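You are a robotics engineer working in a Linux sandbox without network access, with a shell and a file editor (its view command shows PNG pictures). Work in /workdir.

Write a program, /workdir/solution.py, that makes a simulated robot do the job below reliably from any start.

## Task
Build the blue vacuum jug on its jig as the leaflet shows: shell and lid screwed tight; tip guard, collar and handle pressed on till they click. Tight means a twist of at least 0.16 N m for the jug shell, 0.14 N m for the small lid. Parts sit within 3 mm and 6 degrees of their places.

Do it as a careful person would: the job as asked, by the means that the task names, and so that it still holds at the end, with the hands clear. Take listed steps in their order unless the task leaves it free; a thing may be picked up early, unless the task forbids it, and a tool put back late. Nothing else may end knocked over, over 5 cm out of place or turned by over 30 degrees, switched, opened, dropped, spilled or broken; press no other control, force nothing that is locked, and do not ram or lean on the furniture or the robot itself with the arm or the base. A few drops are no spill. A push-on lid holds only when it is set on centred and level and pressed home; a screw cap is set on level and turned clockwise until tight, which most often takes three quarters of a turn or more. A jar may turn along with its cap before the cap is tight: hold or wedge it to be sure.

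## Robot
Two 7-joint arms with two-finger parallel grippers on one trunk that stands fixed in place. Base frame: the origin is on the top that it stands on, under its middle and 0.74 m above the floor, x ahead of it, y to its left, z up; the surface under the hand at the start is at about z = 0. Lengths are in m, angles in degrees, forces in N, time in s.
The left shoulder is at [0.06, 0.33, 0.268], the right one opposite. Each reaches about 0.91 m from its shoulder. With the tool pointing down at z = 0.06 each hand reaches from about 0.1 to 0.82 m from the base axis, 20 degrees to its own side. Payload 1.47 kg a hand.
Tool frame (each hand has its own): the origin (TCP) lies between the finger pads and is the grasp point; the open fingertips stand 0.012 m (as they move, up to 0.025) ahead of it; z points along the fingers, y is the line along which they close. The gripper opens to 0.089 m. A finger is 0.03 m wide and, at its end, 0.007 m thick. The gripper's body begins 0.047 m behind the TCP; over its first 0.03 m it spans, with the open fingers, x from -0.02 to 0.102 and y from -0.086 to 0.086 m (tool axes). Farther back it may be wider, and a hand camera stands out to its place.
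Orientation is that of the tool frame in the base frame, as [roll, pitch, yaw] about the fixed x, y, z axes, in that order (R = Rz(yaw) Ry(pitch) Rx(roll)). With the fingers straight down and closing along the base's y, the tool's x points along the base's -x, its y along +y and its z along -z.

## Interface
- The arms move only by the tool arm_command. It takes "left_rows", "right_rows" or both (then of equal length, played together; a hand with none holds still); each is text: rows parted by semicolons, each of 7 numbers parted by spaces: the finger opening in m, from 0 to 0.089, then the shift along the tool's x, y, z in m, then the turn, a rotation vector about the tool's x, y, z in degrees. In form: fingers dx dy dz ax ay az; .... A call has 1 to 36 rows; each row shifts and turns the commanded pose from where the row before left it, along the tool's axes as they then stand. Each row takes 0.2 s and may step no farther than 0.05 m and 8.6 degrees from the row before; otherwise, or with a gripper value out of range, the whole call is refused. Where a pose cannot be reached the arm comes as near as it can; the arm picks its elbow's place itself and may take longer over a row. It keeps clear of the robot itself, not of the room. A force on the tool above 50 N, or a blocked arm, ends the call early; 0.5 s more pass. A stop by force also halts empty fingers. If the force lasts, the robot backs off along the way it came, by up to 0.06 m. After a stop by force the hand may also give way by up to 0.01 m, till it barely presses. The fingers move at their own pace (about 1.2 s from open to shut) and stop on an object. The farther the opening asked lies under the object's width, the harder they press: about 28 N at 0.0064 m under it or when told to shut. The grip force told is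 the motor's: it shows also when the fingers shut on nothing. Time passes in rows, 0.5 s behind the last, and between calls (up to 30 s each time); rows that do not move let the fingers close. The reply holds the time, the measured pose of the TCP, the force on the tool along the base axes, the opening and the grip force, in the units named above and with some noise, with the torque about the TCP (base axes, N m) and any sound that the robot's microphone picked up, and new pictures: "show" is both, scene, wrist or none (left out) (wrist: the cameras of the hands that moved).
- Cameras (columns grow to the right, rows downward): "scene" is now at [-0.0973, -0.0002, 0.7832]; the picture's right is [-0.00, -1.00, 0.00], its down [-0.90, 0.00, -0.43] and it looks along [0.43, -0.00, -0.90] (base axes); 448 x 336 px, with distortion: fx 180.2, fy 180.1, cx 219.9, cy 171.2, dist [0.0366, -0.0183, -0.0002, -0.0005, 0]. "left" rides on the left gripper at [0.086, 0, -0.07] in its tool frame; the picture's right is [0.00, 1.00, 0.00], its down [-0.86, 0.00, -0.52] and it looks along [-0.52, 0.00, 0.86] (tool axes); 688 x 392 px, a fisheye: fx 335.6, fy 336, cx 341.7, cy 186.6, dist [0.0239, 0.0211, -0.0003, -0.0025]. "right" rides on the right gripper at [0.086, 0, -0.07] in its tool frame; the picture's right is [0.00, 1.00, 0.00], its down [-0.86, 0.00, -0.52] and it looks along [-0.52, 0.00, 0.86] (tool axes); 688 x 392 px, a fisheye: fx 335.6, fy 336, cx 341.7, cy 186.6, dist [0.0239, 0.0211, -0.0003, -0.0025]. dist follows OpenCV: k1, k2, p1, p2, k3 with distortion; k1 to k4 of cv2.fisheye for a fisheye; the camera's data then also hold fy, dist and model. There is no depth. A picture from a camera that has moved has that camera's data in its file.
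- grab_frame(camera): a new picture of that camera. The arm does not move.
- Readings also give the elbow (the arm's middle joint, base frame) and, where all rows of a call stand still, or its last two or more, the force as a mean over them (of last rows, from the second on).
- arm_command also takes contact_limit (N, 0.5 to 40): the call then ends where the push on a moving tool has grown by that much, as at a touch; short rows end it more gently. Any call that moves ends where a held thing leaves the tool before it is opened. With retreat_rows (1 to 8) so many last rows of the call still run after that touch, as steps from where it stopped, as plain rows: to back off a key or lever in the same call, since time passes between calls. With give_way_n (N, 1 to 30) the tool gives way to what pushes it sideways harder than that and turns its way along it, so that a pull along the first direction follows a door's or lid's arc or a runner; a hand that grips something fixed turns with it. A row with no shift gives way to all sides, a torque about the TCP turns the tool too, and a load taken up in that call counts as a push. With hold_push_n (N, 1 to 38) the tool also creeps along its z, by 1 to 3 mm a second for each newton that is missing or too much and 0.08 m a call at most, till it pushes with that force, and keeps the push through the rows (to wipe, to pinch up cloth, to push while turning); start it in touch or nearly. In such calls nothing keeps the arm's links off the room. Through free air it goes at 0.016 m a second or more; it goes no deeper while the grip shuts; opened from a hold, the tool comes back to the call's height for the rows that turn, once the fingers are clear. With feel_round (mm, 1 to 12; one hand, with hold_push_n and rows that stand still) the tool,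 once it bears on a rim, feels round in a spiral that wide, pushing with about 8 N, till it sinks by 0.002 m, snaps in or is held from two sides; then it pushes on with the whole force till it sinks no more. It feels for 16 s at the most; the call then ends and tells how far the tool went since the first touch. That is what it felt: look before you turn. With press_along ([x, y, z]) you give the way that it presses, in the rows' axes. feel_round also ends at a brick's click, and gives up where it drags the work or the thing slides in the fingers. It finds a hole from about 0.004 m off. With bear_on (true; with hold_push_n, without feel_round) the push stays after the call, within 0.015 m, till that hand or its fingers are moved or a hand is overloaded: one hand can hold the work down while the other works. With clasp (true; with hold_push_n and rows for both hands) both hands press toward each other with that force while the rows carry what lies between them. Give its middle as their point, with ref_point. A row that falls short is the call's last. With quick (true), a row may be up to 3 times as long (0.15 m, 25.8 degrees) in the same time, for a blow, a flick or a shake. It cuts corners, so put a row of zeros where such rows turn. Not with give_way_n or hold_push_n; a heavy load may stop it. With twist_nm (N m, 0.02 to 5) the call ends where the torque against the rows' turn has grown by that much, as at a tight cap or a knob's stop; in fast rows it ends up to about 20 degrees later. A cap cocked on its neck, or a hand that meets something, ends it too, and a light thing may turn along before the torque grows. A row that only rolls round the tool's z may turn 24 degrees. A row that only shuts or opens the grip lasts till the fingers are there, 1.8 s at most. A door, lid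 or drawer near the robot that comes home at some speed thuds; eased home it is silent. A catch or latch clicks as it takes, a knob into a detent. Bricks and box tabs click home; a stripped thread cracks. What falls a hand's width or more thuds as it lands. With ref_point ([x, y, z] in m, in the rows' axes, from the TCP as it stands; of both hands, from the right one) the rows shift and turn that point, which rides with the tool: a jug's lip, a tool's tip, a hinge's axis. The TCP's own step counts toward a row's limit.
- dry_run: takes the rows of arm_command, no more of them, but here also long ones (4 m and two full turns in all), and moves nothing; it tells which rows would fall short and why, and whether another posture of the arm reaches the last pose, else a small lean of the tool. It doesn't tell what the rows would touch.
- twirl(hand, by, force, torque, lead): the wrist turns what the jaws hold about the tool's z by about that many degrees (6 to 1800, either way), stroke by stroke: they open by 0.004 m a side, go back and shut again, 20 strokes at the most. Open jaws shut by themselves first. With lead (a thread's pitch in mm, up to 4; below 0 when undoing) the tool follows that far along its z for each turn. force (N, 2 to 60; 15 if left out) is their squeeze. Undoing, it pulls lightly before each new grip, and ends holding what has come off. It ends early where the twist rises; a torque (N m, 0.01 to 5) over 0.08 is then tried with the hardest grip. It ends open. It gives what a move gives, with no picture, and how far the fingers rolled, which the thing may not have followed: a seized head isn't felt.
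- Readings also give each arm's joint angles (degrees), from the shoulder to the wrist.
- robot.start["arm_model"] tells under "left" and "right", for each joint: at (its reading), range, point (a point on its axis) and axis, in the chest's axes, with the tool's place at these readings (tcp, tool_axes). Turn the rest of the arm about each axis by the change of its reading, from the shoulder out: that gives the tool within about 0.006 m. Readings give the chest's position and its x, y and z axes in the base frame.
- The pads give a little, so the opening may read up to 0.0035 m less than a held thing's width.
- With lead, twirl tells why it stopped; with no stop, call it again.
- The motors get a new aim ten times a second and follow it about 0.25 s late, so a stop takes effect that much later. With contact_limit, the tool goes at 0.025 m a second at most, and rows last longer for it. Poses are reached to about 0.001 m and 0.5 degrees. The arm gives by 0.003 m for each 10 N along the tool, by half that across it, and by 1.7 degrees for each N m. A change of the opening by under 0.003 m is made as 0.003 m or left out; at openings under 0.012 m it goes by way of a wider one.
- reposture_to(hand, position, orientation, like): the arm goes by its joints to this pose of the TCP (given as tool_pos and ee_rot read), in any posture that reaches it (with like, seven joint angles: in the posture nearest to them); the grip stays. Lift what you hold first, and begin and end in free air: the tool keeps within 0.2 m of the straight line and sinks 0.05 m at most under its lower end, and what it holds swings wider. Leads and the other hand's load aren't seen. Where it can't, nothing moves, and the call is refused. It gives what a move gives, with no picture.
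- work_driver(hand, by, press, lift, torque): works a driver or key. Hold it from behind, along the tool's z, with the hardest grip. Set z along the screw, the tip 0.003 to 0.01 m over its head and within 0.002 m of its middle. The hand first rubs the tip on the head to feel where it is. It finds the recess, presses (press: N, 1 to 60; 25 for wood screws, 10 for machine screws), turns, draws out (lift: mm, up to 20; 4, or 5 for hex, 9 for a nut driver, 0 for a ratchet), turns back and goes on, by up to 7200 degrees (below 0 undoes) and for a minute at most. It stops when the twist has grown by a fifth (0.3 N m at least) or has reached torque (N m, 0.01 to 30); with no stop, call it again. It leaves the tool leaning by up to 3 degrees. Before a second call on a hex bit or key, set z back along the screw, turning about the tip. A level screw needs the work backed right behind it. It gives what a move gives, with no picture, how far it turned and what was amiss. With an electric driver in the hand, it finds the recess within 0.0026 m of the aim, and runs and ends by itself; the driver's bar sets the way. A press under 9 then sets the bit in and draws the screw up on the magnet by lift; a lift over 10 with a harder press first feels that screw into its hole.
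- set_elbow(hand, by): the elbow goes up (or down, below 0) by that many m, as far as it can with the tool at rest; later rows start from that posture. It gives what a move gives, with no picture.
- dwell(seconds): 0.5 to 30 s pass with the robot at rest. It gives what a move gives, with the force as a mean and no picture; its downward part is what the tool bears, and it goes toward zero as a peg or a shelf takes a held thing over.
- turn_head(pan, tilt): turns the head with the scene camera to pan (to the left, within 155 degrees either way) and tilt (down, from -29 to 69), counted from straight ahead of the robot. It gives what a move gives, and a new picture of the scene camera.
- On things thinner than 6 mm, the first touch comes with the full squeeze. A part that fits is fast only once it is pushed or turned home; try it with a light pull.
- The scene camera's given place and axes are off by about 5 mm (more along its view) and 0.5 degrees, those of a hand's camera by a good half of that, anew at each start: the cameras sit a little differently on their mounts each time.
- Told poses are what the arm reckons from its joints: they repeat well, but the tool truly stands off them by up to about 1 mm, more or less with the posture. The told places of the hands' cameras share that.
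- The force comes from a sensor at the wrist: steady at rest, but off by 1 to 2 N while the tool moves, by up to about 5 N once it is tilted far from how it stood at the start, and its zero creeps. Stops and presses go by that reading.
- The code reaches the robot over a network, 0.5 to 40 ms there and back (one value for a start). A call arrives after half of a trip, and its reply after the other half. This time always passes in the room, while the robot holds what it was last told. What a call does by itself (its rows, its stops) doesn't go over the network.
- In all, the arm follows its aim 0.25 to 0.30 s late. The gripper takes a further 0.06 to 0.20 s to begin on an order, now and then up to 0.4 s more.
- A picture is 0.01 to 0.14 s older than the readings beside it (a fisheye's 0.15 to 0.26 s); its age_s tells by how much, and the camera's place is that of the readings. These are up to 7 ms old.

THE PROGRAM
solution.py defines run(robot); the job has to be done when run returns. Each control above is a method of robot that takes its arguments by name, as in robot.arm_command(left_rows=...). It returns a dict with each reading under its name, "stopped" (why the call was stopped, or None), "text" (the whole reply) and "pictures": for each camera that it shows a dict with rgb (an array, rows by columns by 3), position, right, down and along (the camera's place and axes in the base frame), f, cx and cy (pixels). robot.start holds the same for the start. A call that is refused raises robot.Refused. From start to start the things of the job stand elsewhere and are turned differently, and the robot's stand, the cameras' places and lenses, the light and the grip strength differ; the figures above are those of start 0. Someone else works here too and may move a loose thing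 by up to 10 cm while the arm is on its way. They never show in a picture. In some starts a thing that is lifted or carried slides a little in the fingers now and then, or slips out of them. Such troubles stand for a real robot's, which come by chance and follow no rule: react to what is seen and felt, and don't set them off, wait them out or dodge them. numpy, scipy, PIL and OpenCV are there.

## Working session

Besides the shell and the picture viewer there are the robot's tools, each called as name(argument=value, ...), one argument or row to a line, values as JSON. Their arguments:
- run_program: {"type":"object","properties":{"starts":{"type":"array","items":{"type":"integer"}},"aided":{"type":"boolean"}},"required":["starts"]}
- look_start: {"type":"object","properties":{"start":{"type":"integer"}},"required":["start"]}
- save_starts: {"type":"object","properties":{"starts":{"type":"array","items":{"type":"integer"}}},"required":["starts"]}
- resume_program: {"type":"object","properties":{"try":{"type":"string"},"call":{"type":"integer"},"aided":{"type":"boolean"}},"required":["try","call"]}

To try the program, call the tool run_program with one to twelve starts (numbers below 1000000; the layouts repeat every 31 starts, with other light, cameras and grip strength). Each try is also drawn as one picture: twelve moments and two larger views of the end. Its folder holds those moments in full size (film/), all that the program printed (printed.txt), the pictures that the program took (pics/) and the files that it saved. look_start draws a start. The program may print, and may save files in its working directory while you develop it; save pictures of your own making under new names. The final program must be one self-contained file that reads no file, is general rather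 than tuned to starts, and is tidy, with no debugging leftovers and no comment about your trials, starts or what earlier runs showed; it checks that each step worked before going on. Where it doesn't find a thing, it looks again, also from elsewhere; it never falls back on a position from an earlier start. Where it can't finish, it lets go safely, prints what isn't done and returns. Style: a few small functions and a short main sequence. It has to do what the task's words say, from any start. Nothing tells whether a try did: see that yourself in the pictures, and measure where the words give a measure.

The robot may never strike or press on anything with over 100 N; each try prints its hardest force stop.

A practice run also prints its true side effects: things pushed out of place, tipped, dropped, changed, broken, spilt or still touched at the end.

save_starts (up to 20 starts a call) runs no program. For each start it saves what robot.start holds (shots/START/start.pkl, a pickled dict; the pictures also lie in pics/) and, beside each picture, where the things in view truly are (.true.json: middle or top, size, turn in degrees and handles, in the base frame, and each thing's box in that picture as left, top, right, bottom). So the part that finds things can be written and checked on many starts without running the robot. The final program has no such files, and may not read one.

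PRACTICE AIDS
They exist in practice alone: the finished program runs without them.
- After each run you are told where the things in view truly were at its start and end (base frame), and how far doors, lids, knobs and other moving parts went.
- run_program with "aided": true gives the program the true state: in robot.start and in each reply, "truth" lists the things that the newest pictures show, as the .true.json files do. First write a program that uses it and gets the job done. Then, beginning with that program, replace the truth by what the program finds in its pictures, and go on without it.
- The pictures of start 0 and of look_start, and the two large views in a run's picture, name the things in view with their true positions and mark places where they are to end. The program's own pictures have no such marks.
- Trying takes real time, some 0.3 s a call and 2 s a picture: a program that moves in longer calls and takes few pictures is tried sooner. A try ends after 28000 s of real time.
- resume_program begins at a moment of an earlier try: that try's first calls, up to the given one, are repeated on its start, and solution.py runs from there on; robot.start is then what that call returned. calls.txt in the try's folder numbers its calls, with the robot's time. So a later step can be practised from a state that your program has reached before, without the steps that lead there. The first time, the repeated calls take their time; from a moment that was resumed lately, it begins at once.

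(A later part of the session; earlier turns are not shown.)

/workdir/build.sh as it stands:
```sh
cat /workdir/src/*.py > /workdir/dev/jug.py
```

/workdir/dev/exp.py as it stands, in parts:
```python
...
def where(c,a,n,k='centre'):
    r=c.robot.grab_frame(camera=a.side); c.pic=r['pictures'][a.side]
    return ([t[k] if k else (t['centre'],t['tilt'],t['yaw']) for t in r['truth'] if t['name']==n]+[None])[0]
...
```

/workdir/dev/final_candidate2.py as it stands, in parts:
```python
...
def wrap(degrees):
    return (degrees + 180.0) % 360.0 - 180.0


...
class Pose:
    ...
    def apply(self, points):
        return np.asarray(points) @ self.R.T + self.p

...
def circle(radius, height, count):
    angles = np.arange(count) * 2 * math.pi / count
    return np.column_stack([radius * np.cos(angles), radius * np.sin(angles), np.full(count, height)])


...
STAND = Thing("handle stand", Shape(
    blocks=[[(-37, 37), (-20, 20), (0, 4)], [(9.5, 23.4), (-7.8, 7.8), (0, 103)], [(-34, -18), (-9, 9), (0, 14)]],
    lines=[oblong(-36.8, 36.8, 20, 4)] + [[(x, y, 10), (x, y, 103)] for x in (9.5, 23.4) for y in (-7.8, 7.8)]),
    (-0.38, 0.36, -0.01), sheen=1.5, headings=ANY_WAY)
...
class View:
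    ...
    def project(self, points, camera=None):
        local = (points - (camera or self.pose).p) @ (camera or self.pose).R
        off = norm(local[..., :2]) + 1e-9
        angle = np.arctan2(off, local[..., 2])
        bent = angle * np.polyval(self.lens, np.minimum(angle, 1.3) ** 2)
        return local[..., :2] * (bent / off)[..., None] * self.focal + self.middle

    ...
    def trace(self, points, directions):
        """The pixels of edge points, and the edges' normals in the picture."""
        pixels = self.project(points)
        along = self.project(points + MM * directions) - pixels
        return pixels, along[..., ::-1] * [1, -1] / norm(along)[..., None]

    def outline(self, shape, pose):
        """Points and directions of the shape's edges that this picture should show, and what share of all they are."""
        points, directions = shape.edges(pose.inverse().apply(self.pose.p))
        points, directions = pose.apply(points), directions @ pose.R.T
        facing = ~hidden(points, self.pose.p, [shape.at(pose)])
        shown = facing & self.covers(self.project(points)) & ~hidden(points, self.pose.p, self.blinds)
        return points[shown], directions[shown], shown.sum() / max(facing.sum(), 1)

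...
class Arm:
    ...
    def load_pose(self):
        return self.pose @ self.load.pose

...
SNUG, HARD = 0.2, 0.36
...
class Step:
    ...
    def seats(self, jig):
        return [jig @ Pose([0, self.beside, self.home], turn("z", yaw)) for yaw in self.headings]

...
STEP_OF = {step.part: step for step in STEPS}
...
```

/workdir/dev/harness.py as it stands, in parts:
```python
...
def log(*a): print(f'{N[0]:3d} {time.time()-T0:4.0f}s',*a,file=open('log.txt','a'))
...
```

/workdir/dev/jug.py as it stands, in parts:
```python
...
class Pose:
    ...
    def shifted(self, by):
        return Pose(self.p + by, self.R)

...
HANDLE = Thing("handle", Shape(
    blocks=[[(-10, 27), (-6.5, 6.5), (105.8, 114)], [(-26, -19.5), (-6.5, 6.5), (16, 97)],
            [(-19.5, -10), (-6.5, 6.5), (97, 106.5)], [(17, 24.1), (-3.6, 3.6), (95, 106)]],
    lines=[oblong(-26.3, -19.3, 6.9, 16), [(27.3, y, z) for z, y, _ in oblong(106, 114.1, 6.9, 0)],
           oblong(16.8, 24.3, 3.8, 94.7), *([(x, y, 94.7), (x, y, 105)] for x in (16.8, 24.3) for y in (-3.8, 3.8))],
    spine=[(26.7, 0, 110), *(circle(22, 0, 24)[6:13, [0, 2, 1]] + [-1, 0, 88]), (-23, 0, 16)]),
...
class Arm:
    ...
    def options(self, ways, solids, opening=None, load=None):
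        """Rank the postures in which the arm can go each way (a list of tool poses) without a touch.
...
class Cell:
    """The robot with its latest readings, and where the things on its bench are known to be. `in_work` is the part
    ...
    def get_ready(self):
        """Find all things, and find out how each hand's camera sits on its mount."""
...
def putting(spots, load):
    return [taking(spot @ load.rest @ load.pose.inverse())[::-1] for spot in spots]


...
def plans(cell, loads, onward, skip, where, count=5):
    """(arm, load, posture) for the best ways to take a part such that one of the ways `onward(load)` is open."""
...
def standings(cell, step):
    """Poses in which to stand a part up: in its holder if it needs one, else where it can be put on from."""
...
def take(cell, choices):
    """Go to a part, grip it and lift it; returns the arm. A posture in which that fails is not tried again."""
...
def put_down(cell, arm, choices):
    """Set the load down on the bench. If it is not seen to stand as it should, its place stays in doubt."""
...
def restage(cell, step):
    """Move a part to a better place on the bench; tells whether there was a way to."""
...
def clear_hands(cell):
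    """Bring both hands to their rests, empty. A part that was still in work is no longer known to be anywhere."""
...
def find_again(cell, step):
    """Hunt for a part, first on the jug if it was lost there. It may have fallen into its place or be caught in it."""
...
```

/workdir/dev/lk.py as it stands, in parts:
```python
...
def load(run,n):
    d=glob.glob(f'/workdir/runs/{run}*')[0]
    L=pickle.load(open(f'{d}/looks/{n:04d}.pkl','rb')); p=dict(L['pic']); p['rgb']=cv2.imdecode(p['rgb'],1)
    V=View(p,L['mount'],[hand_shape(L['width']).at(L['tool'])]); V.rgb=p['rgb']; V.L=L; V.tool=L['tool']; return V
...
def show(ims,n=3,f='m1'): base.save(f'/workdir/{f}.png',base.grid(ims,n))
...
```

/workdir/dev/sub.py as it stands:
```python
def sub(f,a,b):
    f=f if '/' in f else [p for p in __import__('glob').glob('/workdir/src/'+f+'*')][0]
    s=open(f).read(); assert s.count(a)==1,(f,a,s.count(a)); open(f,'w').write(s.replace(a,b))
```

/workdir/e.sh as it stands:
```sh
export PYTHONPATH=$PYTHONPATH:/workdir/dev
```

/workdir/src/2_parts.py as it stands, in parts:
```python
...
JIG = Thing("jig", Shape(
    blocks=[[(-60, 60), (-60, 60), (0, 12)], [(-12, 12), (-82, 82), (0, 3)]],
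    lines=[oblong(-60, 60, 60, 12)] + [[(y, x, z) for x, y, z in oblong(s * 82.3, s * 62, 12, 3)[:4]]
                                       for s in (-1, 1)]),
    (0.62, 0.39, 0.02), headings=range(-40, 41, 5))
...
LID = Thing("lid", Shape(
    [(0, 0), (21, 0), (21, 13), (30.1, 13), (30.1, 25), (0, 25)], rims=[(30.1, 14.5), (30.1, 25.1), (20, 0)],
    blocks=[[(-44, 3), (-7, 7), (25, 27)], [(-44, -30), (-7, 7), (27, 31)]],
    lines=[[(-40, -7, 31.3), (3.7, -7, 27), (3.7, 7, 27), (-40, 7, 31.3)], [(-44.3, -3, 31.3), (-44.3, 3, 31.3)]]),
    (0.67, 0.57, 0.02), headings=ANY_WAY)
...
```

```bash
cd /workdir/dev && python - <<'EOF'
from sub import sub
sub('6','''    """Turn on by single degrees; tells whether the thread came to a hard stop, or stayed snug as the pads slid."""
    twists = [0]
    while twists[-1] < HARD and np.sum(np.array(twists) > SNUG) < 22:
        if arm.wound > 150:
''','''    """Turn on by single degrees; tells whether the thread came to a hard stop, or stayed snug as the pads slid.
    A snug lid is not turned past its heading, as that could drive the shell on, and the handle with it."""
    twists, last = [0], STEP_OF[LID].seats(arm.cell.where[JIG])[0].yaw
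    while twists[-1] < HARD and np.sum(np.array(twists) > SNUG) < 22:
        if arm.load.part is LID and twists[-1] > SNUG and -20 < wrap(arm.load_pose.yaw - last) < 1:
            break
        if arm.wound > 150:
''')
EOF
cd .. && sh build.sh; sed -n '/^ *1074 /,/^ *1135 /p' runs/091_start423/log.txt | cut -c1-250 | sed -n 1,75p; grep -n "STAND\|PEG" src/2_parts.py; sed -n '/^HANDLE/,/^STRAINER/p;/^STAND/,/^$/p' src/2_parts.py
```

```text
1074 2327s    . rep r 1  1595.5 [0.3294, -0.3597, 0.3599] [180.0, -0.1, -0.3] q7 -6.0 F [1.9, 0.8, -0.6] M [-0.12, 0.29, -0.01] w 0.0888 0.2 
1074 2327s recover handle [ 416.9 -104.4   27.5] t90.9 y83.6
1074 2329s PRINT moving the handle to a free place
1074 2329s take handle left lean 65 rest 0 0 cost 7.0 [ 32.   6.   0. 135.  44.  35. -99.]
1075 2330s    . arm l 2  1598.3 [0.3303, 0.3592, 0.3597] [179.9, 0.0, -0.2] q7 -6.3 F [0.0, 0.9, 0.0] M [-0.11, 0.01, -0.01] w 0.028 0.1 
1076 2332s    . rep l 1  1600.8 [0.434, 0.176, 0.2544] [168.0, -15.6, -54.2] q7 -52.8 F [0.0, 0.7, -0.2] M [-0.11, 0.01, 0.0] w 0.028 0.0 
1077 2333s    . rep l 1  1602.5 [0.43, 0.0395, 0.1072] [-179.8, -25.9, -95.7] q7 -99.2 F [0.2, 0.7, -0.2] M [-0.11, 0.04, -0.02] w 0.028 0.0 
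1078 2335s    . arm l 1 {'show': 'wrist'} 1603.2 [0.43, 0.0398, 0.1075] [-179.8, -25.9, -95.6] q7 -99.1 F [0.0, 0.8, -0.2] M [-0.13, 0.0, 0.0] w 0.028 0.1 
1078 2335s close_look handle [0.63, 0.72] [ 417.5 -105.2   27.5] t90.9 y83.8 | err [ 0.3 -1.  -0.5] truth t90 y-95.0
1079 2336s    . arm l 1  1604.2 [0.4298, 0.0372, 0.1033] [-179.8, -25.9, -95.4] q7 -99.2 F [0.6, 0.6, -0.5] M [-0.13, 0.08, -0.02] w 0.028 0.0 
1080 2338s    . arm l 6 {'contact_limit': 8} 1606.9 [0.4276, 0.0143, 0.0567] [-179.8, -25.9, -95.2] q7 -104.7 F [0.3, 0.8, -0.3] M [-0.13, 0.04, -0.02] w 0.028 0.0 
1081 2339s    . arm l 1  1607.6 [0.4277, 0.0134, 0.0532] [-179.9, -25.9, -95.1] q7 -105.1 F [0.3, 0.8, -0.2] M [-0.12, 0.04, -0.02] w 0.028 0.0 
1082 2339s    . arm l 1  1608.4 [0.4279, 0.0125, 0.0535] [-179.8, -25.9, -95.2] q7 -105.0 F [0.2, 0.8, -0.3] M [-0.13, 0.02, -0.01] w 0.028 0.0 
1083 2340s    . arm l 1 {'show': 'wrist'} 1609.1 [0.428, 0.0126, 0.0535] [-179.8, -25.9, -95.1] q7 -105.0 F [0.3, 0.7, -0.3] M [-0.12, 0.05, -0.02] w 0.028 0.0 
1083 2341s close_look handle [0.72, 0.71] [ 417.5 -103.6   27.5] t90.9 y83.8 | err [ 0.3  0.6 -0.5] truth t90 y-95.0
1084 2341s    . arm l 1  1610.0 [0.4277, 0.0144, 0.0534] [-179.8, -25.9, -95.1] q7 -105.3 F [0.2, 0.8, -0.3] M [-0.12, 0.02, -0.01] w 0.028 0.1 
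1085 2343s    . arm l 2  1611.9 [0.4277, 0.0144, 0.0533] [-179.8, -25.9, -95.1] q7 -105.3 F [0.2, 0.8, -0.1] M [-0.12, 0.02, 0.0] w 0.0148 16.6 
1086 2345s    . arm l 1 {'show': 'wrist'} 1612.7 [0.4277, 0.0144, 0.0533] [-179.8, -25.9, -95.1] q7 -105.3 F [0.2, 0.8, -0.1] M [-0.13, 0.01, 0.0] w 0.0148 16.9 
1087 2346s    . arm l 4  1614.1 [0.4275, 0.0146, 0.0693] [-179.8, -25.9, -95.1] q7 -102.4 F [0.2, 0.7, -0.3] M [-0.1, 0.03, -0.01] w 0.0148 16.3 
1088 2349s    . arm l 4  1616.2 [0.4281, 0.0142, 0.1137] [-179.8, -25.9, -95.1] q7 -95.2 F [0.2, 0.7, -0.4] M [-0.1, 0.03, -0.02] w 0.0148 16.7 
1089 2351s    . rep l 1  1617.5 [0.4304, 0.0481, 0.1391] [-180.0, -26.2, -95.3] q7 -96.0 F [0.2, 0.7, -0.4] M [-0.11, 0.02, -0.01] w 0.0148 16.5 
1090 2352s    . rep l 1  1618.4 [0.428, 0.0838, 0.1627] [-179.8, -25.9, -95.1] q7 -96.0 F [0.2, 0.8, -0.1] M [-0.11, 0.03, -0.01] w 0.0148 16.4 
1091 2353s    . rep l 1  1619.9 [0.4326, 0.0076, 0.1804] [152.4, -26.0, -44.1] q7 -59.1 F [0.4, 0.8, -0.6] M [-0.15, 0.04, -0.03] w 0.0148 16.4 
1092 2355s    . rep l 1  1621.6 [0.4321, -0.0642, 0.1983] [132.5, -1.3, -4.5] q7 -21.1 F [0.4, 0.7, -0.6] M [-0.14, 0.04, -0.04] w 0.0148 16.3 
1093 2357s    . rep l 1  1623.3 [0.4265, -0.1315, 0.2152] [132.1, 35.3, 25.9] q7 16.8 F [0.5, 0.8, -0.8] M [-0.16, 0.04, -0.06] w 0.0148 16.0 
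1094 2359s    . rep l 1  1624.8 [0.4154, -0.1934, 0.2277] [179.8, 65.1, 90.0] q7 54.2 F [0.2, 0.9, -1.1] M [-0.19, -0.01, -0.01] w 0.0148 16.8 
1095 2360s    . rep l 1  1625.6 [0.4172, -0.1575, 0.2019] [-179.9, 64.7, 90.2] q7 49.3 F [0.4, 1.0, -0.9] M [-0.17, 0.01, -0.04] w 0.0148 17.1 
1096 2361s    . rep l 1  1626.5 [0.4151, -0.123, 0.178] [179.8, 65.1, 89.8] q7 43.7 F [0.7, 0.8, -1.0] M [-0.19, 0.04, -0.09] w 0.0148 16.6 
1097 2364s    . rep r 1  1628.8 [0.3867, -0.2755, 0.2729] [-165.7, 14.0, -36.3] q7 28.3 F [1.9, 0.5, -0.1] M [-0.05, 0.27, 0.08] w 0.0888 0.1 
1098 2366s    . rep r 1  1630.2 [0.4172, -0.2235, 0.1862] [179.9, 35.1, -88.2] q7 62.2 F [1.9, 0.5, -0.4] M [-0.03, 0.22, 0.12] w 0.0888 0.0 
1099 2367s    . arm r 1 {'show': 'wrist'} 1631.0 [0.4167, -0.2237, 0.1864] [179.9, 35.1, -88.5] q7 62.4 F [1.8, 0.6, -0.3] M [-0.03, 0.23, 0.13] w 0.0888 0.0 
1100 2369s    . rep r 1  1632.7 [0.4718, -0.1959, 0.1862] [179.9, 34.8, -38.1] q7 36.0 F [1.6, 0.5, -0.3] M [-0.08, 0.2, 0.13] w 0.0888 0.1 
1101 2371s    . arm r 1 {'show': 'wrist'} 1633.4 [0.472, -0.1957, 0.1866] [-180.0, 34.8, -38.2] q7 36.1 F [1.7, 0.8, -0.5] M [-0.11, 0.21, 0.15] w 0.0888 0.1 
1102 2374s    . rep r 1  1635.2 [0.4468, -0.1943, 0.2468] [-167.3, 12.0, 18.6] q7 -7.8 F [2.2, 0.9, -0.5] M [-0.14, 0.33, 0.08] w 0.0888 0.1 
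1103 2375s    . rep r 1  1636.8 [0.4224, -0.1967, 0.3063] [179.8, -0.2, 71.8] q7 -51.9 F [2.0, 0.7, -0.7] M [-0.11, 0.32, -0.02] w 0.0888 0.0 
1104 2377s    . rep r 1  1637.7 [0.4232, -0.1265, 0.256] [-180.0, 0.0, 71.6] q7 -42.4 F [2.3, 0.8, -0.6] M [-0.11, 0.34, -0.01] w 0.0888 0.0 
1105 2378s    . arm r 1 {'show': 'wrist'} 1638.5 [0.423, -0.1269, 0.256] [-180.0, 0.0, 71.7] q7 -42.5 F [2.0, 0.7, -0.4] M [-0.11, 0.33, -0.01] w 0.0888 0.1 
1106 2381s    . rep r 1  1641.1 [0.4456, -0.1078, 0.4671] [145.2, 0.7, 121.1] q7 -91.1 F [2.3, 0.5, -0.6] M [0.01, 0.29, 0.01] w 0.0888 0.0 
1107 2383s    . rep r 1  1643.0 [0.3479, -0.1532, 0.2431] [-179.9, 14.9, -178.2] q7 -140.5 F [2.2, 0.6, -0.5] M [-0.06, 0.33, -0.04] w 0.0888 0.0 
1108 2385s    . arm r 1 {'show': 'wrist'} 1643.8 [0.3482, -0.1531, 0.2434] [180.0, 14.9, -178.3] q7 -140.5 F [2.1, 0.7, -0.5] M [-0.08, 0.33, -0.05] w 0.0888 0.1 
1109 2388s    . rep r 1  1645.9 [0.3667, -0.2677, 0.2996] [172.8, 3.2, 89.3] q7 -73.1 F [2.0, 0.7, -0.4] M [-0.11, 0.31, -0.05] w 0.0888 0.1 
1110 2390s    . rep r 1  1648.0 [0.3299, -0.3601, 0.3593] [-180.0, -0.2, -0.2] q7 -6.1 F [2.0, 0.7, -0.5] M [-0.1, 0.31, -0.01] w 0.0888 0.2 
1110 2396s watch_handle [0.82, 0.76, 0.84, 0.89, 0.79, 0.8, nan, 0.79] [ 415.1 -151.3   60.6] t0.9 y88.8 | err [-0.   0.7  1.1] truth t1 y90.0
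1111 2402s    . arm l 2  1654.1 [0.415, -0.1247, 0.1573] [-179.7, 64.2, 91.4] q7 41.1 F [0.5, 0.8, -1.0] M [-0.19, 0.02, -0.05] w 0.0148 16.4 
1112 2404s    . arm l 3 {'contact_limit': 6} 1655.7 [0.415, -0.1248, 0.1327] [-179.7, 64.3, 91.4] q7 37.0 F [0.4, 0.9, -1.0] M [-0.2, 0.01, -0.05] w 0.0148 16.4 
1113 2406s    . arm l 7 {'contact_limit': 4} 1657.1 [0.4148, -0.1245, 0.1278] [-179.8, 64.3, 91.3] q7 36.3 F [0.5, 0.7, -0.6] M [-0.19, 0.0, -0.04] w 0.0148 16.2 ["stopped in row 4 (left hand): the force on the tool changed by as much as was asked; t
1114 2407s    . arm l 5 {'contact_limit': 4} 1658.1 [0.4149, -0.1245, 0.1278] [-179.8, 64.3, 91.3] q7 36.2 F [0.4, 0.6, -0.3] M [-0.21, 0.0, -0.04] w 0.0148 16.7 ["stopped in row 3 (left hand): the force on the tool changed by as much as was asked; t
1114 2407s lower 10.2
1115 2412s    . arm l 13 {'hold_push_n': 2.5} 1661.3 [0.4151, -0.1246, 0.1278] [-179.7, 64.3, 91.4] q7 36.3 F [0.2, 0.8, -0.4] M [-0.19, 0.01, -0.05] w 0.0148 16.6 
1116 2415s    . arm l 8 {'hold_push_n': 1, 'give_way_n': 1} 1663.4 [0.4151, -0.1246, 0.1278] [-179.8, 64.3, 91.4] q7 36.3 F [0.2, 0.9, -0.8] M [-0.21, 0.01, -0.03] w 0.0148 16.1 
1117 2416s    . arm l 5 {'contact_limit': 4} 1664.4 [0.4151, -0.1246, 0.1278] [-179.8, 64.3, 91.4] q7 36.3 F [0.4, 0.6, -0.5] M [-0.2, 0.01, -0.04] w 0.0148 16.4 ["stopped in row 2 (left hand): the force on the tool changed by as much as was asked; t
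1117 2416s lower 10.2
1118 2417s    . arm l 1  1665.2 [0.415, -0.1248, 0.1328] [-179.8, 64.2, 91.4] q7 37.1 F [0.5, 0.7, -1.0] M [-0.19, 0.02, -0.06] w 0.0148 16.2 
1119 2418s    . arm l 1  1665.9 [0.4127, -0.1242, 0.1325] [-179.7, 64.2, 91.4] q7 36.8 F [0.6, 0.7, -0.9] M [-0.18, 0.02, -0.07] w 0.0148 17.0 
1120 2419s    . arm l 6 {'contact_limit': 4} 1667.2 [0.4131, -0.1248, 0.1293] [-179.8, 64.2, 91.4] q7 36.3 F [0.5, 0.8, -0.7] M [-0.18, 0.01, -0.06] w 0.0148 16.5 ["stopped in row 4 (left hand): the force on the tool changed by as much as was asked; 
1121 2420s    . arm l 5 {'contact_limit': 4} 1668.2 [0.4132, -0.1253, 0.1293] [-179.8, 64.2, 91.4] q7 36.3 F [0.6, 0.7, -0.4] M [-0.18, 0.01, -0.05] w 0.0148 16.7 ["stopped in row 3 (left hand): the force on the tool changed by as much as was asked; 
1121 2420s lower 11.6
1122 2424s    . arm l 13 {'hold_push_n': 2.5} 1671.4 [0.4138, -0.1259, 0.129] [179.9, 64.3, 91.1] q7 36.1 F [2.9, 1.0, -0.2] M [-0.19, -0.06, -0.04] w 0.0148 16.8 
1123 2426s    . arm l 8 {'hold_push_n': 1, 'give_way_n': 1} 1673.6 [0.4146, -0.1254, 0.129] [-179.8, 64.2, 91.4] q7 36.4 F [0.4, 0.6, -1.0] M [-0.19, 0.01, -0.04] w 0.0148 16.8 
1124 2428s    . arm l 5 {'contact_limit': 4} 1674.6 [0.4142, -0.1253, 0.1285] [-179.8, 64.2, 91.4] q7 36.3 F [-2.0, 5.0, 2.1] M [-0.06, 0.06, -0.06] w 0.0148 16.5 ["stopped in row 3 (left hand): the force on the tool changed by as much as was asked; 
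1124 2428s lower 10.8
1125 2429s    . arm l 1  1675.4 [0.4144, -0.1255, 0.1324] [-179.8, 64.2, 91.4] q7 36.9 F [0.4, 0.6, -1.0] M [-0.18, 0.0, -0.04] w 0.0151 16.6 
1126 2430s    . arm l 1  1676.1 [0.4146, -0.1267, 0.1324] [-179.8, 64.2, 91.4] q7 36.9 F [0.3, 0.7, -1.0] M [-0.2, 0.01, -0.03] w 0.0151 16.5 
1127 2431s    . arm l 6 {'contact_limit': 4} 1677.5 [0.415, -0.1271, 0.1293] [-179.8, 64.2, 91.4] q7 36.5 F [0.5, 0.9, -0.5] M [-0.19, 0.01, -0.06] w 0.0151 16.6 ["stopped in row 4 (left hand): the force on the tool changed by as much as was asked; t
1128 2433s    . arm l 5 {'contact_limit': 4} 1678.5 [0.415, -0.1267, 0.1293] [-179.8, 64.2, 91.4] q7 36.4 F [0.5, 0.8, 0.0] M [-0.17, -0.01, -0.04] w 0.0151 16.6 ["stopped in row 3 (left hand): the force on the tool changed by as much as was asked; t
1128 2433s lower 11.6
1129 2437s    . arm l 13 {'hold_push_n': 2.5} 1681.7 [0.4154, -0.1297, 0.1293] [-179.9, 64.4, 91.2] q7 36.4 F [0.4, 0.5, 2.0] M [-0.23, 0.0, -0.04] w 0.0151 16.7 
1130 2439s    . arm l 8 {'hold_push_n': 1, 'give_way_n': 1} 1683.8 [0.4155, -0.1304, 0.1292] [-179.8, 64.2, 91.4] q7 36.6 F [0.2, 0.8, -0.9] M [-0.19, 0.0, -0.03] w 0.0148 16.5 
1131 2441s    . arm l 5 {'contact_limit': 4} 1684.9 [0.4161, -0.1316, 0.1293] [-179.8, 64.2, 91.4] q7 36.6 F [0.5, 0.9, -0.4] M [-0.18, 0.01, -0.05] w 0.0148 16.7 ["stopped in row 3 (left hand): the force on the tool changed by as much as was asked; 
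1131 2441s lower 11.6
1132 2442s    . arm l 1  1685.7 [0.4154, -0.1311, 0.1322] [-179.8, 64.2, 91.3] q7 37.1 F [0.5, 0.7, -1.0] M [-0.19, 0.02, -0.06] w 0.0148 16.6 
1133 2443s    . arm l 1  1686.5 [0.4149, -0.1232, 0.132] [-179.7, 64.3, 91.4] q7 36.8 F [0.5, 0.8, -1.1] M [-0.2, 0.02, -0.05] w 0.0148 16.6 
1134 2444s    . arm l 6 {'contact_limit': 4} 1687.8 [0.4148, -0.1242, 0.1281] [-179.9, 64.4, 91.2] q7 36.0 F [1.0, -1.1, -0.2] M [-0.23, -0.01, -0.06] w 0.0148 16.5 ["stopped in row 4 (left hand): the force on the tool changed by as much as was asked
1135 2446s    . arm l 5 {'contact_limit': 4} 1688.8 [0.4145, -0.1241, 0.1282] [-179.9, 64.4, 91.2] q7 36.0 F [1.3, -1.8, 0.0] M [-0.26, -0.01, -0.07] w 0.0148 16.5 ["stopped in row 3 (left hand): the force on the tool changed by as much as was asked;
83:STAND = Thing("handle stand", Shape(
131:IN_CUP, ON_STAND = Pose(4.5 * MM * UP), Pose([-3.8 * MM, 0, 0])
132:PEG = np.array([20.4 * MM, 0, 0])
STAND = Thing("handle stand", Shape(
    blocks=[[(-37, 37), (-20, 20), (0, 4)], [(9.5, 23.4), (-7.8, 7.8), (0, 103)], [(-34, -18), (-9, 9), (0, 14)]],
    lines=[oblong(-36.8, 36.8, 20, 4)] + [[(x, y, 10), (x, y, 103)] for x in (9.5, 23.4) for y in (-7.8, 7.8)]),
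    (-0.38, 0.36, -0.01), sheen=1.5, headings=ANY_WAY)
CAP = Thing("base cap", Shape(
    [(0, 0), (18, 0), (18, 7), (38, 7), (38, 0), (44, 0), (44, 12), (39.5, 12), (39.5, 20), (37.2, 20), (37.2, 10),
     (0, 10)], rims=[(44, 12), (39.5, 20.1), (37.2, 20.1), (37.2, 10.3), (42, 0), (38, 0), (18, 0), (13, 0)]),
    (0.29, 0.47, -0.05))
GUARD = Thing("tip guard", tube(4.8, 7.45, 11.1), (-0.36, -0.39, -0.28), sheen=3, plain=0.3, reversible=True)
CUSHION = Thing("cushion", tube(7.9, 18.1, 11.7), (-0.49, 0.35, -0.01), reversible=True)
LINER = Thing("liner", Shape(
    [(0, 0), (3.5, 0), (3.5, 8), *smooth((24, 8), (29, 14), (34, 23), (34.8, 30), (34.8, 68), (31.8, 86), (26.2, 100),
                                         (19.2, 111)), (19.2, 135.8), (15.3, 135.8), (15.3, 100), (0, 100)],
    rims=[(19.2, 135.8), (15.3, 135.8)]),
    (-0.45, 0.54, -0.11), sheen=1.5, likely=0.18,
    tumbled=((lying(35.5, 92), (0.12, 0.41, -0.04)), (lying(26.5, 75.2), (0.12, 0.41, -0.04))))
GASKET = Thing("gasket", Shape(
    [(19.2, 0), (22.2, 0), (22.2, 11), (14.6, 11), (14.6, 8.5), (19.2, 8.5)],
    rims=[(19.2, 0), (22.2, 0), (22.2, 11), (14.6, 11)]), (0.07, 0.22, 0))
SHELL = Thing("shell", Shape(
    [(42, 0), *smooth((44, 0), (44.2, 30), (43.4, 60), (41.2, 85), (36.8, 104), (30.3, 120.7)),
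     (25.2, 120.7), (25.2, 136.4), (22.5, 136.4), (22.5, 117), (33, 104), (40, 60)],
    rims=[(44, 0), (41.8, 0), (30.3, 120.7), (25.2, 136.4), (22.5, 136.4)]),
    (-0.31, 0.77, 0.02), sheen=2, likely=0.2, tumbled=((lying(47.7, 93.6), (0.52, 0.69, 0.04)),))
RING = Thing("trim ring", Shape(
    [(26.3, 0), (31, 0), (31, 4.3), (26.3, 4.3)], rims=[(26.3, 4.3), (31, 4.3)]),
    (0.14, 0.07, -0.01), reversible=True, core=(28.6, 2.2, 0.68))
COLLAR = Thing("collar", Shape(
    [(26, 0), (30.6, 0), (29.7, 8), (29.7, 35), (22.5, 35), (22.5, 14), (15.5, 14), (15.5, 11), (26, 11)],
    rims=[(30.6, 0.2), (29.7, 35), (22.5, 35), (26, 0)],
    blocks=[[(-44, -28), (-7.8, 7.8), (12, 25)], [(20, 38), (-7, 7), (27, 36)]],
    lines=[[(25.4, -15.5, 35), (43.9, 0, 35.6), (25.4, 15.5, 35)], oblong(-44, -30, 7.9, 25.1)[:4],
           oblong(-40.7, -32.5, 4.1, 25.1)]), (-0.14, 0.38, -0.05), headings=ANY_WAY)
HANDLE = Thing("handle", Shape(
HANDLE = Thing("handle", Shape(
    blocks=[[(-10, 27), (-6.5, 6.5), (105.8, 114)], [(-26, -19.5), (-6.5, 6.5), (16, 97)],
    blocks=[[(-10, 27), (-6.5, 6.5), (105.8, 114)], [(-26, -19.5), (-6.5, 6.5), (16, 97)],
            [(-19.5, -10), (-6.5, 6.5), (97, 106.5)], [(17, 24.1), (-3.6, 3.6), (95, 106)]],
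            [(-19.5, -10), (-6.5, 6.5), (97, 106.5)], [(17, 24.1), (-3.6, 3.6), (95, 106)]],
    lines=[oblong(-26.3, -19.3, 6.9, 16), [(27.3, y, z) for z, y, _ in oblong(106, 114.1, 6.9, 0)],
    lines=[oblong(-26.3, -19.3, 6.9, 16), [(27.3, y, z) for z, y, _ in oblong(106, 114.1, 6.9, 0)],
           oblong(16.8, 24.3, 3.8, 94.7), *([(x, y, 94.7), (x, y, 105)] for x in (16.8, 24.3) for y in (-3.8, 3.8))],
           oblong(16.8, 24.3, 3.8, 94.7), *([(x, y, 94.7), (x, y, 105)] for x in (16.8, 24.3) for y in (-3.8, 3.8))],
    spine=[(26.7, 0, 110), *(circle(22, 0, 24)[6:13, [0, 2, 1]] + [-1, 0, 88]), (-23, 0, 16)]),
    spine=[(26.7, 0, 110), *(circle(22, 0, 24)[6:13, [0, 2, 1]] + [-1, 0, 88]), (-23, 0, 16)]),
    (-0.38, 0.36, -0.01), headings=ANY_WAY, plain=0.7, likely=0.3)
    (-0.38, 0.36, -0.01), headings=ANY_WAY, plain=0.7, likely=0.3)
STRAINER = Thing("strainer", Shape(
STRAINER = Thing("strainer", Shape(
    [(0, 0), (13, 0), (14, 40), (21.2, 40), (21.2, 42), (12.5, 42), (12, 2), (0, 2)],
    rims=[(13, 0), (21.2, 42), (12.5, 42)]), (-0.3, -0.4, 0.17), sheen=4, core=(17, 41, 0.35))
LID = Thing("lid", Shape(
    [(0, 0), (21, 0), (21, 13), (30.1, 13), (30.1, 25), (0, 25)], rims=[(30.1, 14.5), (30.1, 25.1), (20, 0)],
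    blocks=[[(-44, 3), (-7, 7), (25, 27)], [(-44, -30), (-7, 7), (27, 31)]],
    lines=[[(-40, -7, 31.3), (3.7, -7, 27), (3.7, 7, 27), (-40, 7, 31.3)], [(-44.3, -3, 31.3), (-44.3, 3, 31.3)]]),
    (0.67, 0.57, 0.02), headings=ANY_WAY)
IN_CUP, ON_STAND = Pose(4.5 * MM * UP), Pose([-3.8 * MM, 0, 0])
PEG = np.array([20.4 * MM, 0, 0])
```

```bash
cd /workdir && ls runs/091_start423/film runs/091_start423/looks | tr '\n' ' '; cat dev/lk.py
```

```text
runs/091_start423/film: 00_0s.png 01_49s.png 02_96s.png 03_254s.png 04_402s.png 05_623s.png 06_856s.png 07_1053s.png 08_1296s.png 09_1767s.png 10_2172s.png 11_2635s.png  runs/091_start423/looks: 0009.pkl 0016.pkl 0022.pkl 0026.pkl 0031.pkl 0035.pkl 0041.pkl 0048.pkl 0056.pkl 0065.pkl 0071.pkl 0076.pkl 0079.pkl 0084.pkl 0087.pkl 0093.pkl 0097.pkl 0100.pkl 0115.pkl 0127.pkl 0131.pkl 0134.pkl 0145.pkl 0153.pkl 0159.pkl 0163.pkl 0177.pkl 0180.pkl 0182.pkl 0185.pkl 0191.pkl 0194.pkl 0196.pkl 0199.pkl 0206.pkl 0210.pkl 0213.pkl 0219.pkl 0243.pkl 0249.pkl 0253.pkl 0256.pkl 0268.pkl 0286.pkl 0291.pkl 0295.pkl 0298.pkl 0310.pkl 0313.pkl 0315.pkl 0318.pkl 0323.pkl 0326.pkl 0328.pkl 0331.pkl 0336.pkl 0339.pkl 0341.pkl 0344.pkl 0353.pkl 0357.pkl 0360.pkl 0373.pkl 0379.pkl 0387.pkl 0391.pkl 0394.pkl 0404.pkl 0410.pkl 0415.pkl 0419.pkl 0422.pkl 0434.pkl 0437.pkl 0646.pkl 0653.pkl 0657.pkl 0660.pkl 0669.pkl 0677.pkl 0683.pkl 0687.pkl 0690.pkl 0699.pkl 0718.pkl 0725.pkl 0730.pkl 0734.pkl 0758.pkl 0762.pkl 0764.pkl 0768.pkl 0774.pkl 0777.pkl 0779.pkl 0782.pkl 0788.pkl 0792.pkl 0794.pkl 0797.pkl 0803.pkl 0807.pkl 0810.pkl 0830.pkl 0833.pkl 0835.pkl 0838.pkl 0843.pkl 0846.pkl 0848.pkl 0851.pkl 0856.pkl 0859.pkl 0861.pkl 0864.pkl 0870.pkl 0874.pkl 0877.pkl 0885.pkl 0897.pkl 0901.pkl 0904.pkl 0914.pkl 0921.pkl 0925.pkl 1031.pkl 1034.pkl 1036.pkl 1039.pkl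 1045.pkl 1051.pkl 1054.pkl 1056.pkl 1059.pkl 1064.pkl 1067.pkl 1069.pkl 1072.pkl 1078.pkl 1083.pkl 1086.pkl 1099.pkl 1101.pkl 1105.pkl 1108.pkl 1306.pkl 1308.pkl 1312.pkl 1315.pkl 1518.pkl 1520.pkl 1524.pkl 1528.pkl 1535.pkl 1537.pkl 1541.pkl 1545.pkl """view the looks saved by the harness"""
import sys,pickle,glob,os
sys.path.insert(0,'/workdir/dev')
import jug
from jug import *
import base
np.set_printoptions(precision=4,suppress=True,linewidth=170)
ALL={t.name:t for t in [*SEARCH_ORDER,HANDLE]}
def load(run,n):
    d=glob.glob(f'/workdir/runs/{run}*')[0]
    L=pickle.load(open(f'{d}/looks/{n:04d}.pkl','rb')); p=dict(L['pic']); p['rgb']=cv2.imdecode(p['rgb'],1)
    V=View(p,L['mount'],[hand_shape(L['width']).at(L['tool'])]); V.rgb=p['rgb']; V.L=L; V.tool=L['tool']; return V
def overlay(V,shape,pose,n=450,pad=1.15,gain=1.3,dots=True):
    pts,nr=V.trace(*V.outline(shape,pose)[:2]); allp=V.project(pose.apply(shape.edges(pose.inverse().apply(V.pose.p))[0]))
    lo,hi=allp.min(0),allp.max(0); m=(lo+hi)/2; s=n/((hi-lo).max()*pad+6)
    im=cv2.warpAffine(V.rgb,np.array([[s,0,n/2-s*m[0]],[0,s,n/2-s*m[1]]]),(n,n),flags=cv2.INTER_CUBIC); im=(255*(im/255.)**(1/gain)).astype(np.uint8)
    if len(pts) and dots:
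        o=V.match(pts,nr,1.5)
        for p,k in zip((pts-m)*s+n/2,o): cv2.circle(im,(int(round(p[0])),int(round(p[1]))),1,(0,255,0) if abs(k)<1 else (255,0,255),-1)
    return im
def show(ims,n=3,f='m1'): base.save(f'/workdir/{f}.png',base.grid(ims,n))
def tpose(V,name,th):
    t=V.L['truth'][name]; return Pose(np.array(t['centre'])-th.shape.height/2*UP)
def masked(run,n):
    V=load(run,n); W={ALL[k]:v for k,v in V.L['where'].items()}; built=[ALL[k] for k in V.L.get('built',[])]
    c=Cell.__new__(Cell); c.where=W; c.built=built
    c.arms=[type('X',(),dict(shoulder=np.array([0.06,s,0.268]))) for s in (.33,-.33)]
    V.blinds+=c.blinds(); V.claim(hand_shape(V.L['width']),V.tool)
    return c.mask(V),c
def looks(run,a,b): return [n for n in sorted(int(f[:4]) for f in os.listdir(glob.glob(f'/workdir/runs/{run}*')[0]+'/looks')) if a<n<=b]
def full(V,shape=None,pose=None,s=0.6):
    im=(V.rgb*(0.45+0.55*V.free[...,None])).astype(np.uint8).copy()
    if shape is not None:
        pts,nr=V.trace(*V.outline(shape,pose)[:2])
        if len(pts):
            for p,k in zip(pts,V.match(pts,nr,1.5)): cv2.circle(im,(int(round(p[0])),int(round(p[1]))),0,(0,255,0) if abs(k)<1 else (255,0,255),-1)
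    return cv2.resize(im,None,fx=s,fy=s,interpolation=cv2.INTER_AREA)
```

```bash
cd /workdir && . ./e.sh && cat > dev/t70.py <<'EOF'
from lk import *
ims=[]
for n in (914,921,925,1099,1101,1105,1108,1306,1308):
    V=load('091_start423',n); W=V.L['where']; st=W['handle stand']
    c=V.project(st.apply([[0.0,0,0.085]]))[0]
    s=3.0;N=520
    im=cv2.warpAffine(V.rgb,np.array([[s,0,N/2-s*c[0]],[0,s,N/2-s*c[1]]]),(N,N),flags=cv2.INTER_CUBIC); im=(255*(im/255.)**(1/1.5)).astype(np.uint8)
    pts,nr=V.trace(*V.outline(STAND.shape,st)[:2])
    for p in (pts-c)*s+N/2: cv2.circle(im,(int(p[0]),int(p[1])),0,(0,255,0),-1)
    cv2.putText(im,str(n),(5,20),0,.7,(255,255,0),2)
    ims.append(im); print(n,st.p,st.yaw,{k:(v['centre'],v['yaw'],v['tilt']) for k,v in V.L['truth'].items() if 'handle' in k})
show(ims,3)
EOF
python dev/t70.py
```

```text
914 [ 0.4153 -0.1466  0.    ] 90.07951049069024 {'jug handle': ([0.416, -0.109, 0.126], -91.0, 2)}
921 [ 0.4153 -0.1466  0.    ] 90.07951049069024 {'jug handle': ([0.416, -0.109, 0.126], -91.0, 2)}
925 [ 0.4153 -0.1466  0.    ] 90.07951049069024 {'jug handle': ([0.416, -0.11, 0.126], -91.0, 2)}
1099 [ 0.4153 -0.1466  0.    ] 90.07951049069024 {'jug handle': ([0.415, -0.151, 0.124], 90.0, 1)}
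1101 [ 0.4153 -0.1466  0.    ] 90.07951049069024 {'jug handle': ([0.415, -0.151, 0.124], 90.0, 1)}
1105 [ 0.4153 -0.1466  0.    ] 90.07951049069024 {'jug handle': ([0.415, -0.151, 0.124], 90.0, 1)}
1108 [ 0.4153 -0.1466  0.    ] 90.07951049069024 {'jug handle': ([0.415, -0.151, 0.124], 90.0, 1)}
1306 [ 0.4153 -0.1466  0.    ] 90.07951049069024 {'jug handle': ([0.416, -0.148, 0.123], 91.0, 3)}
1308 [ 0.4153 -0.1466  0.    ] 90.07951049069024 {'jug handle': ([0.415, -0.148, 0.123], 91.0, 3)}
```

View /workdir/m1.png

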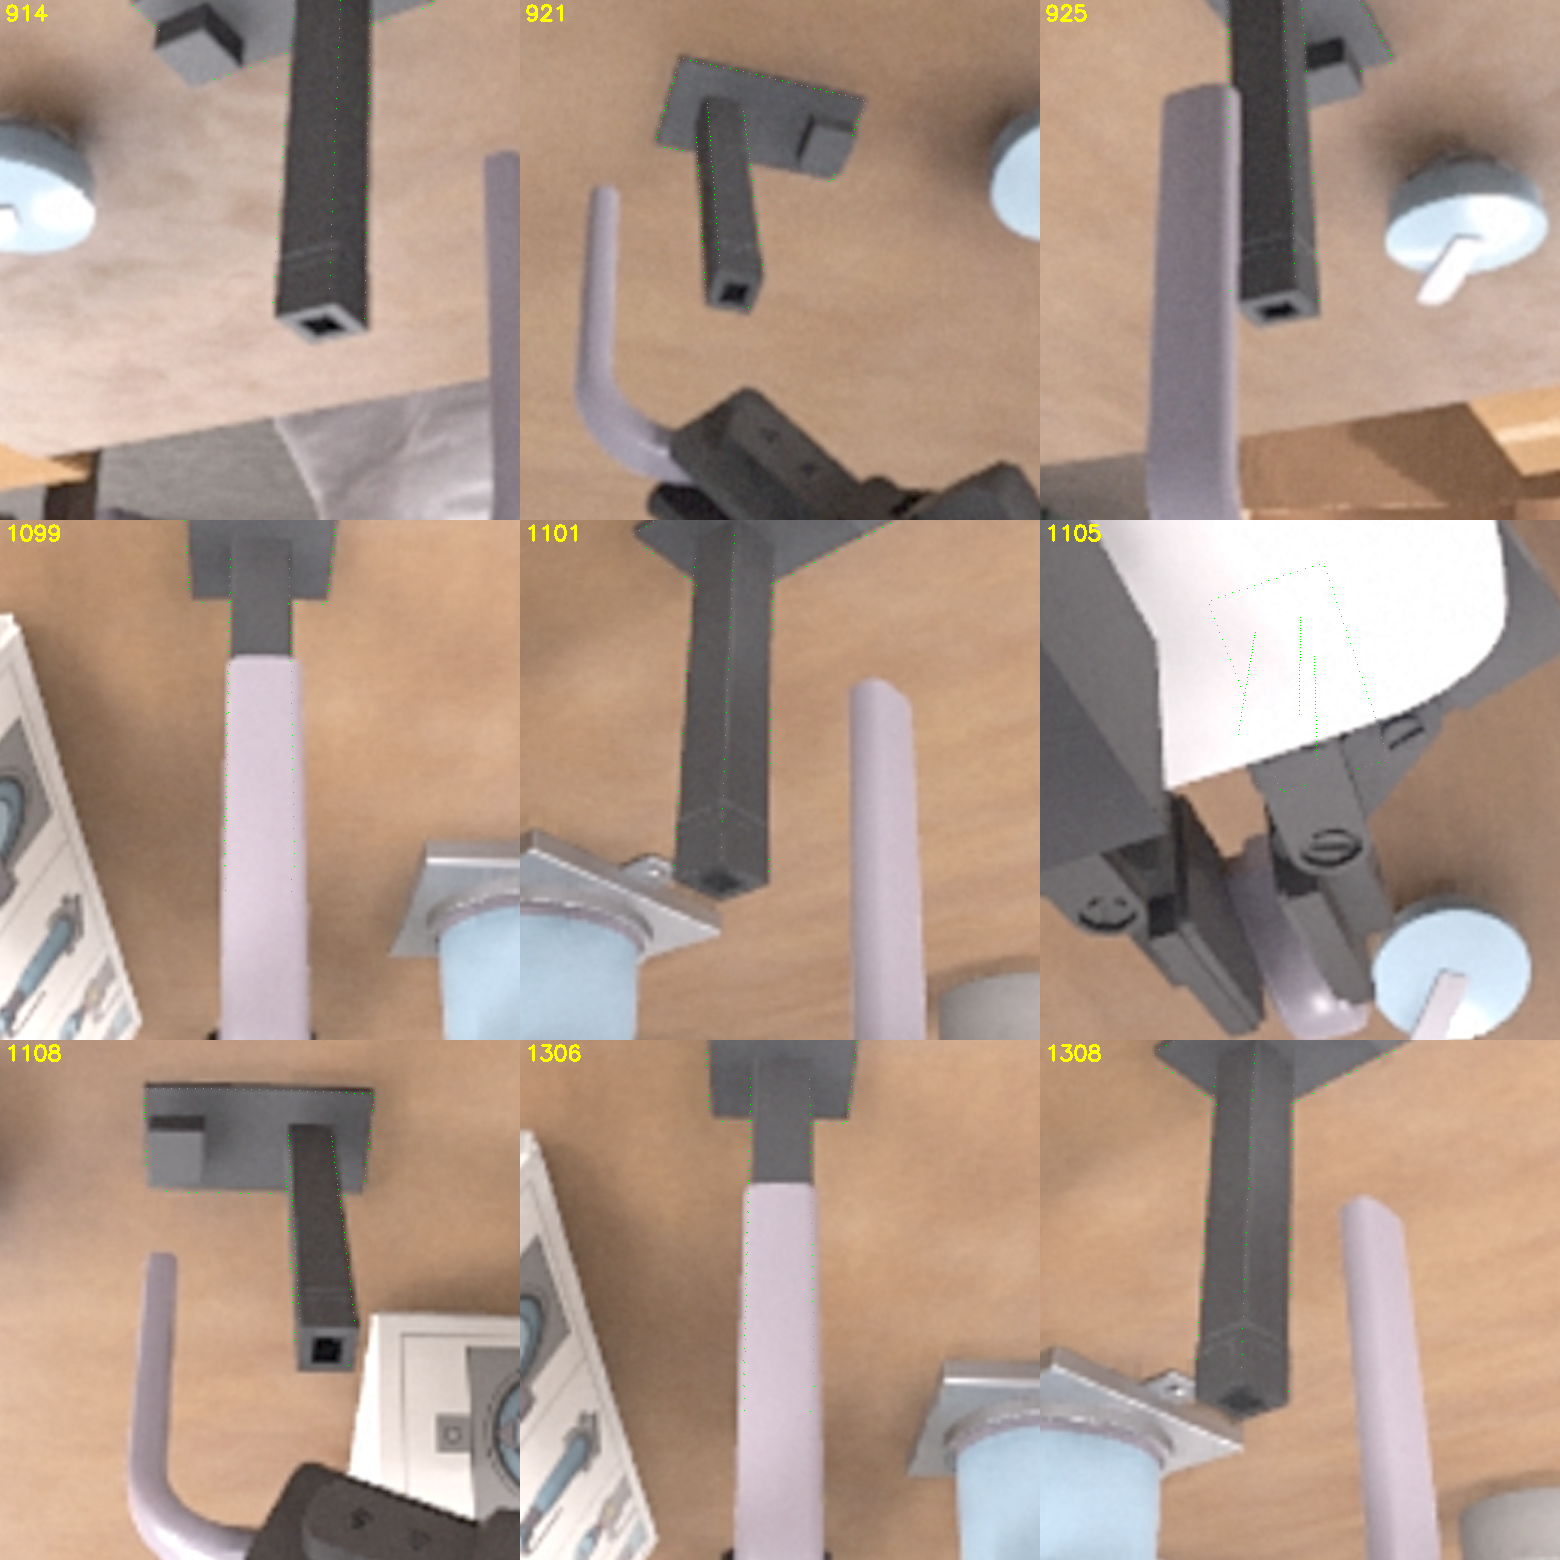

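```bash
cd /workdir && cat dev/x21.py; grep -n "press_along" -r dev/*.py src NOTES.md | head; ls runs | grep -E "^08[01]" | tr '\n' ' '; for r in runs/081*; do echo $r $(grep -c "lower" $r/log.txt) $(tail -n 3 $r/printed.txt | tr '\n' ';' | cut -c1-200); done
```

```text
"""drop the handle three times and bring it back onto its stand"""
import sys; sys.path.insert(0,'/workdir/dev')
import inject, harness
from harness import *
import jug
def run(robot):
    inject.setup(robot,[],['travel']); cell=Cell(robot); step=STEP_OF[HANDLE]; drops=0
    try:
        cell.get_ready()
        for attempt in range(16):
            try:
                clear_hands(cell)
                if HANDLE in cell.missing: jug.find_again(cell,step)
                ch=seat_plans(cell,step)
                if ch:
                    arm=jug.take(cell,ch); log('TAKEN from stand',drops); print('taken',drops)
                    if drops==3: jug.put_down(cell,arm,[standings(cell,step)]); break
                    drops+=1; inject.PLAN[HANDLE]=['travel','lift','travel'][drops-1]
                    if drops==2: inject.drop(arm,1)
                    arm.go(seating(cell,step,arm.load),[JIG]); inject.drop(arm,1)
                elif not (jug.restage(cell,step) or jug.drag(cell,HANDLE)): raise Trouble('no arm can reach it')
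            except Trouble as e: log('PRINT',e); print(e)
    except Exception as e: log(traceback.format_exc()); print('EXC',repr(e)[:200])
    log('END')
080_start320 080_start321 080_start323 080_start324 081_start320 081_start321 081_start323 081_start325 081_start326 081_start327 runs/081_start320 5 it is not where it was;it is not where it was;the left hand did not get there (stopped in row 4 (left hand): the held thing left the tool; the commanded pose is now the measured one);
runs/081_start321 0 no arm can reach it;no arm can reach it;no arm can reach it;
runs/081_start323 5 the right hand did not get there (stopped in row 7 (right hand): the force on the tool passed its limit at 50 N (the readings are from after the stop); the commanded pose is now the measured one);movi
runs/081_start325 5 moving the handle to a free place;moving the handle to a free place;taken 3;
runs/081_start326 0 no arm can reach it;no arm can reach it;no arm can reach it;
runs/081_start327 15 no arm can reach it;no arm can reach it;no arm can reach it;
```

```bash
cd /workdir/dev && python - <<'EOF'
from sub import sub
sub('4','''        """Lead the tool through the poses."""
''','''        """Lead the tool through the poses. A push that is held meanwhile goes downward, however the tool leans."""
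        if "hold_push_n" in options and self.aimed.tilt < 170:
            options["press_along"] = (-self.aimed.R[2]).tolist()
''')
EOF
cat > x23.py <<'EOF'
"""take the handle off its stand by leaning grips and put it back"""
import sys; sys.path.insert(0,'/workdir/dev')
import harness
from harness import *
import jug
def run(robot):
    cell=Cell(robot); step=STEP_OF[HANDLE]
    try:
        cell.get_ready()
        for lean in (65,-65,45,-45):
            try:
                clear_hands(cell)
                if HANDLE in cell.missing: jug.find_again(cell,step)
                pose=cell.where[HANDLE]
                if pose.tilt>20: jug.restage(cell,step); continue
                loads=step.hold.loads(HANDLE,(lean,))
                ch=plans(cell,loads,lambda l:putting(standings(cell,step),l),[STAND],cell.where)
                if not ch: print('no plan',lean); continue
                arm=jug.take(cell,ch); arm.load.pose=arm.load.pose.shifted(np.random.uniform(-1,1,3)*0.002)
                jug.put_down(cell,arm,[standings(cell,step)]); print('back',lean,cell.in_work is None)
            except Trouble as e: log('PRINT',e); print(e)
    except Exception as e: log(traceback.format_exc()); print('EXC',repr(e)[:200])
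    log('END')
EOF
cd .. && sh build.sh && cp dev/x23.py solution.py
```

```text
(no output)
```

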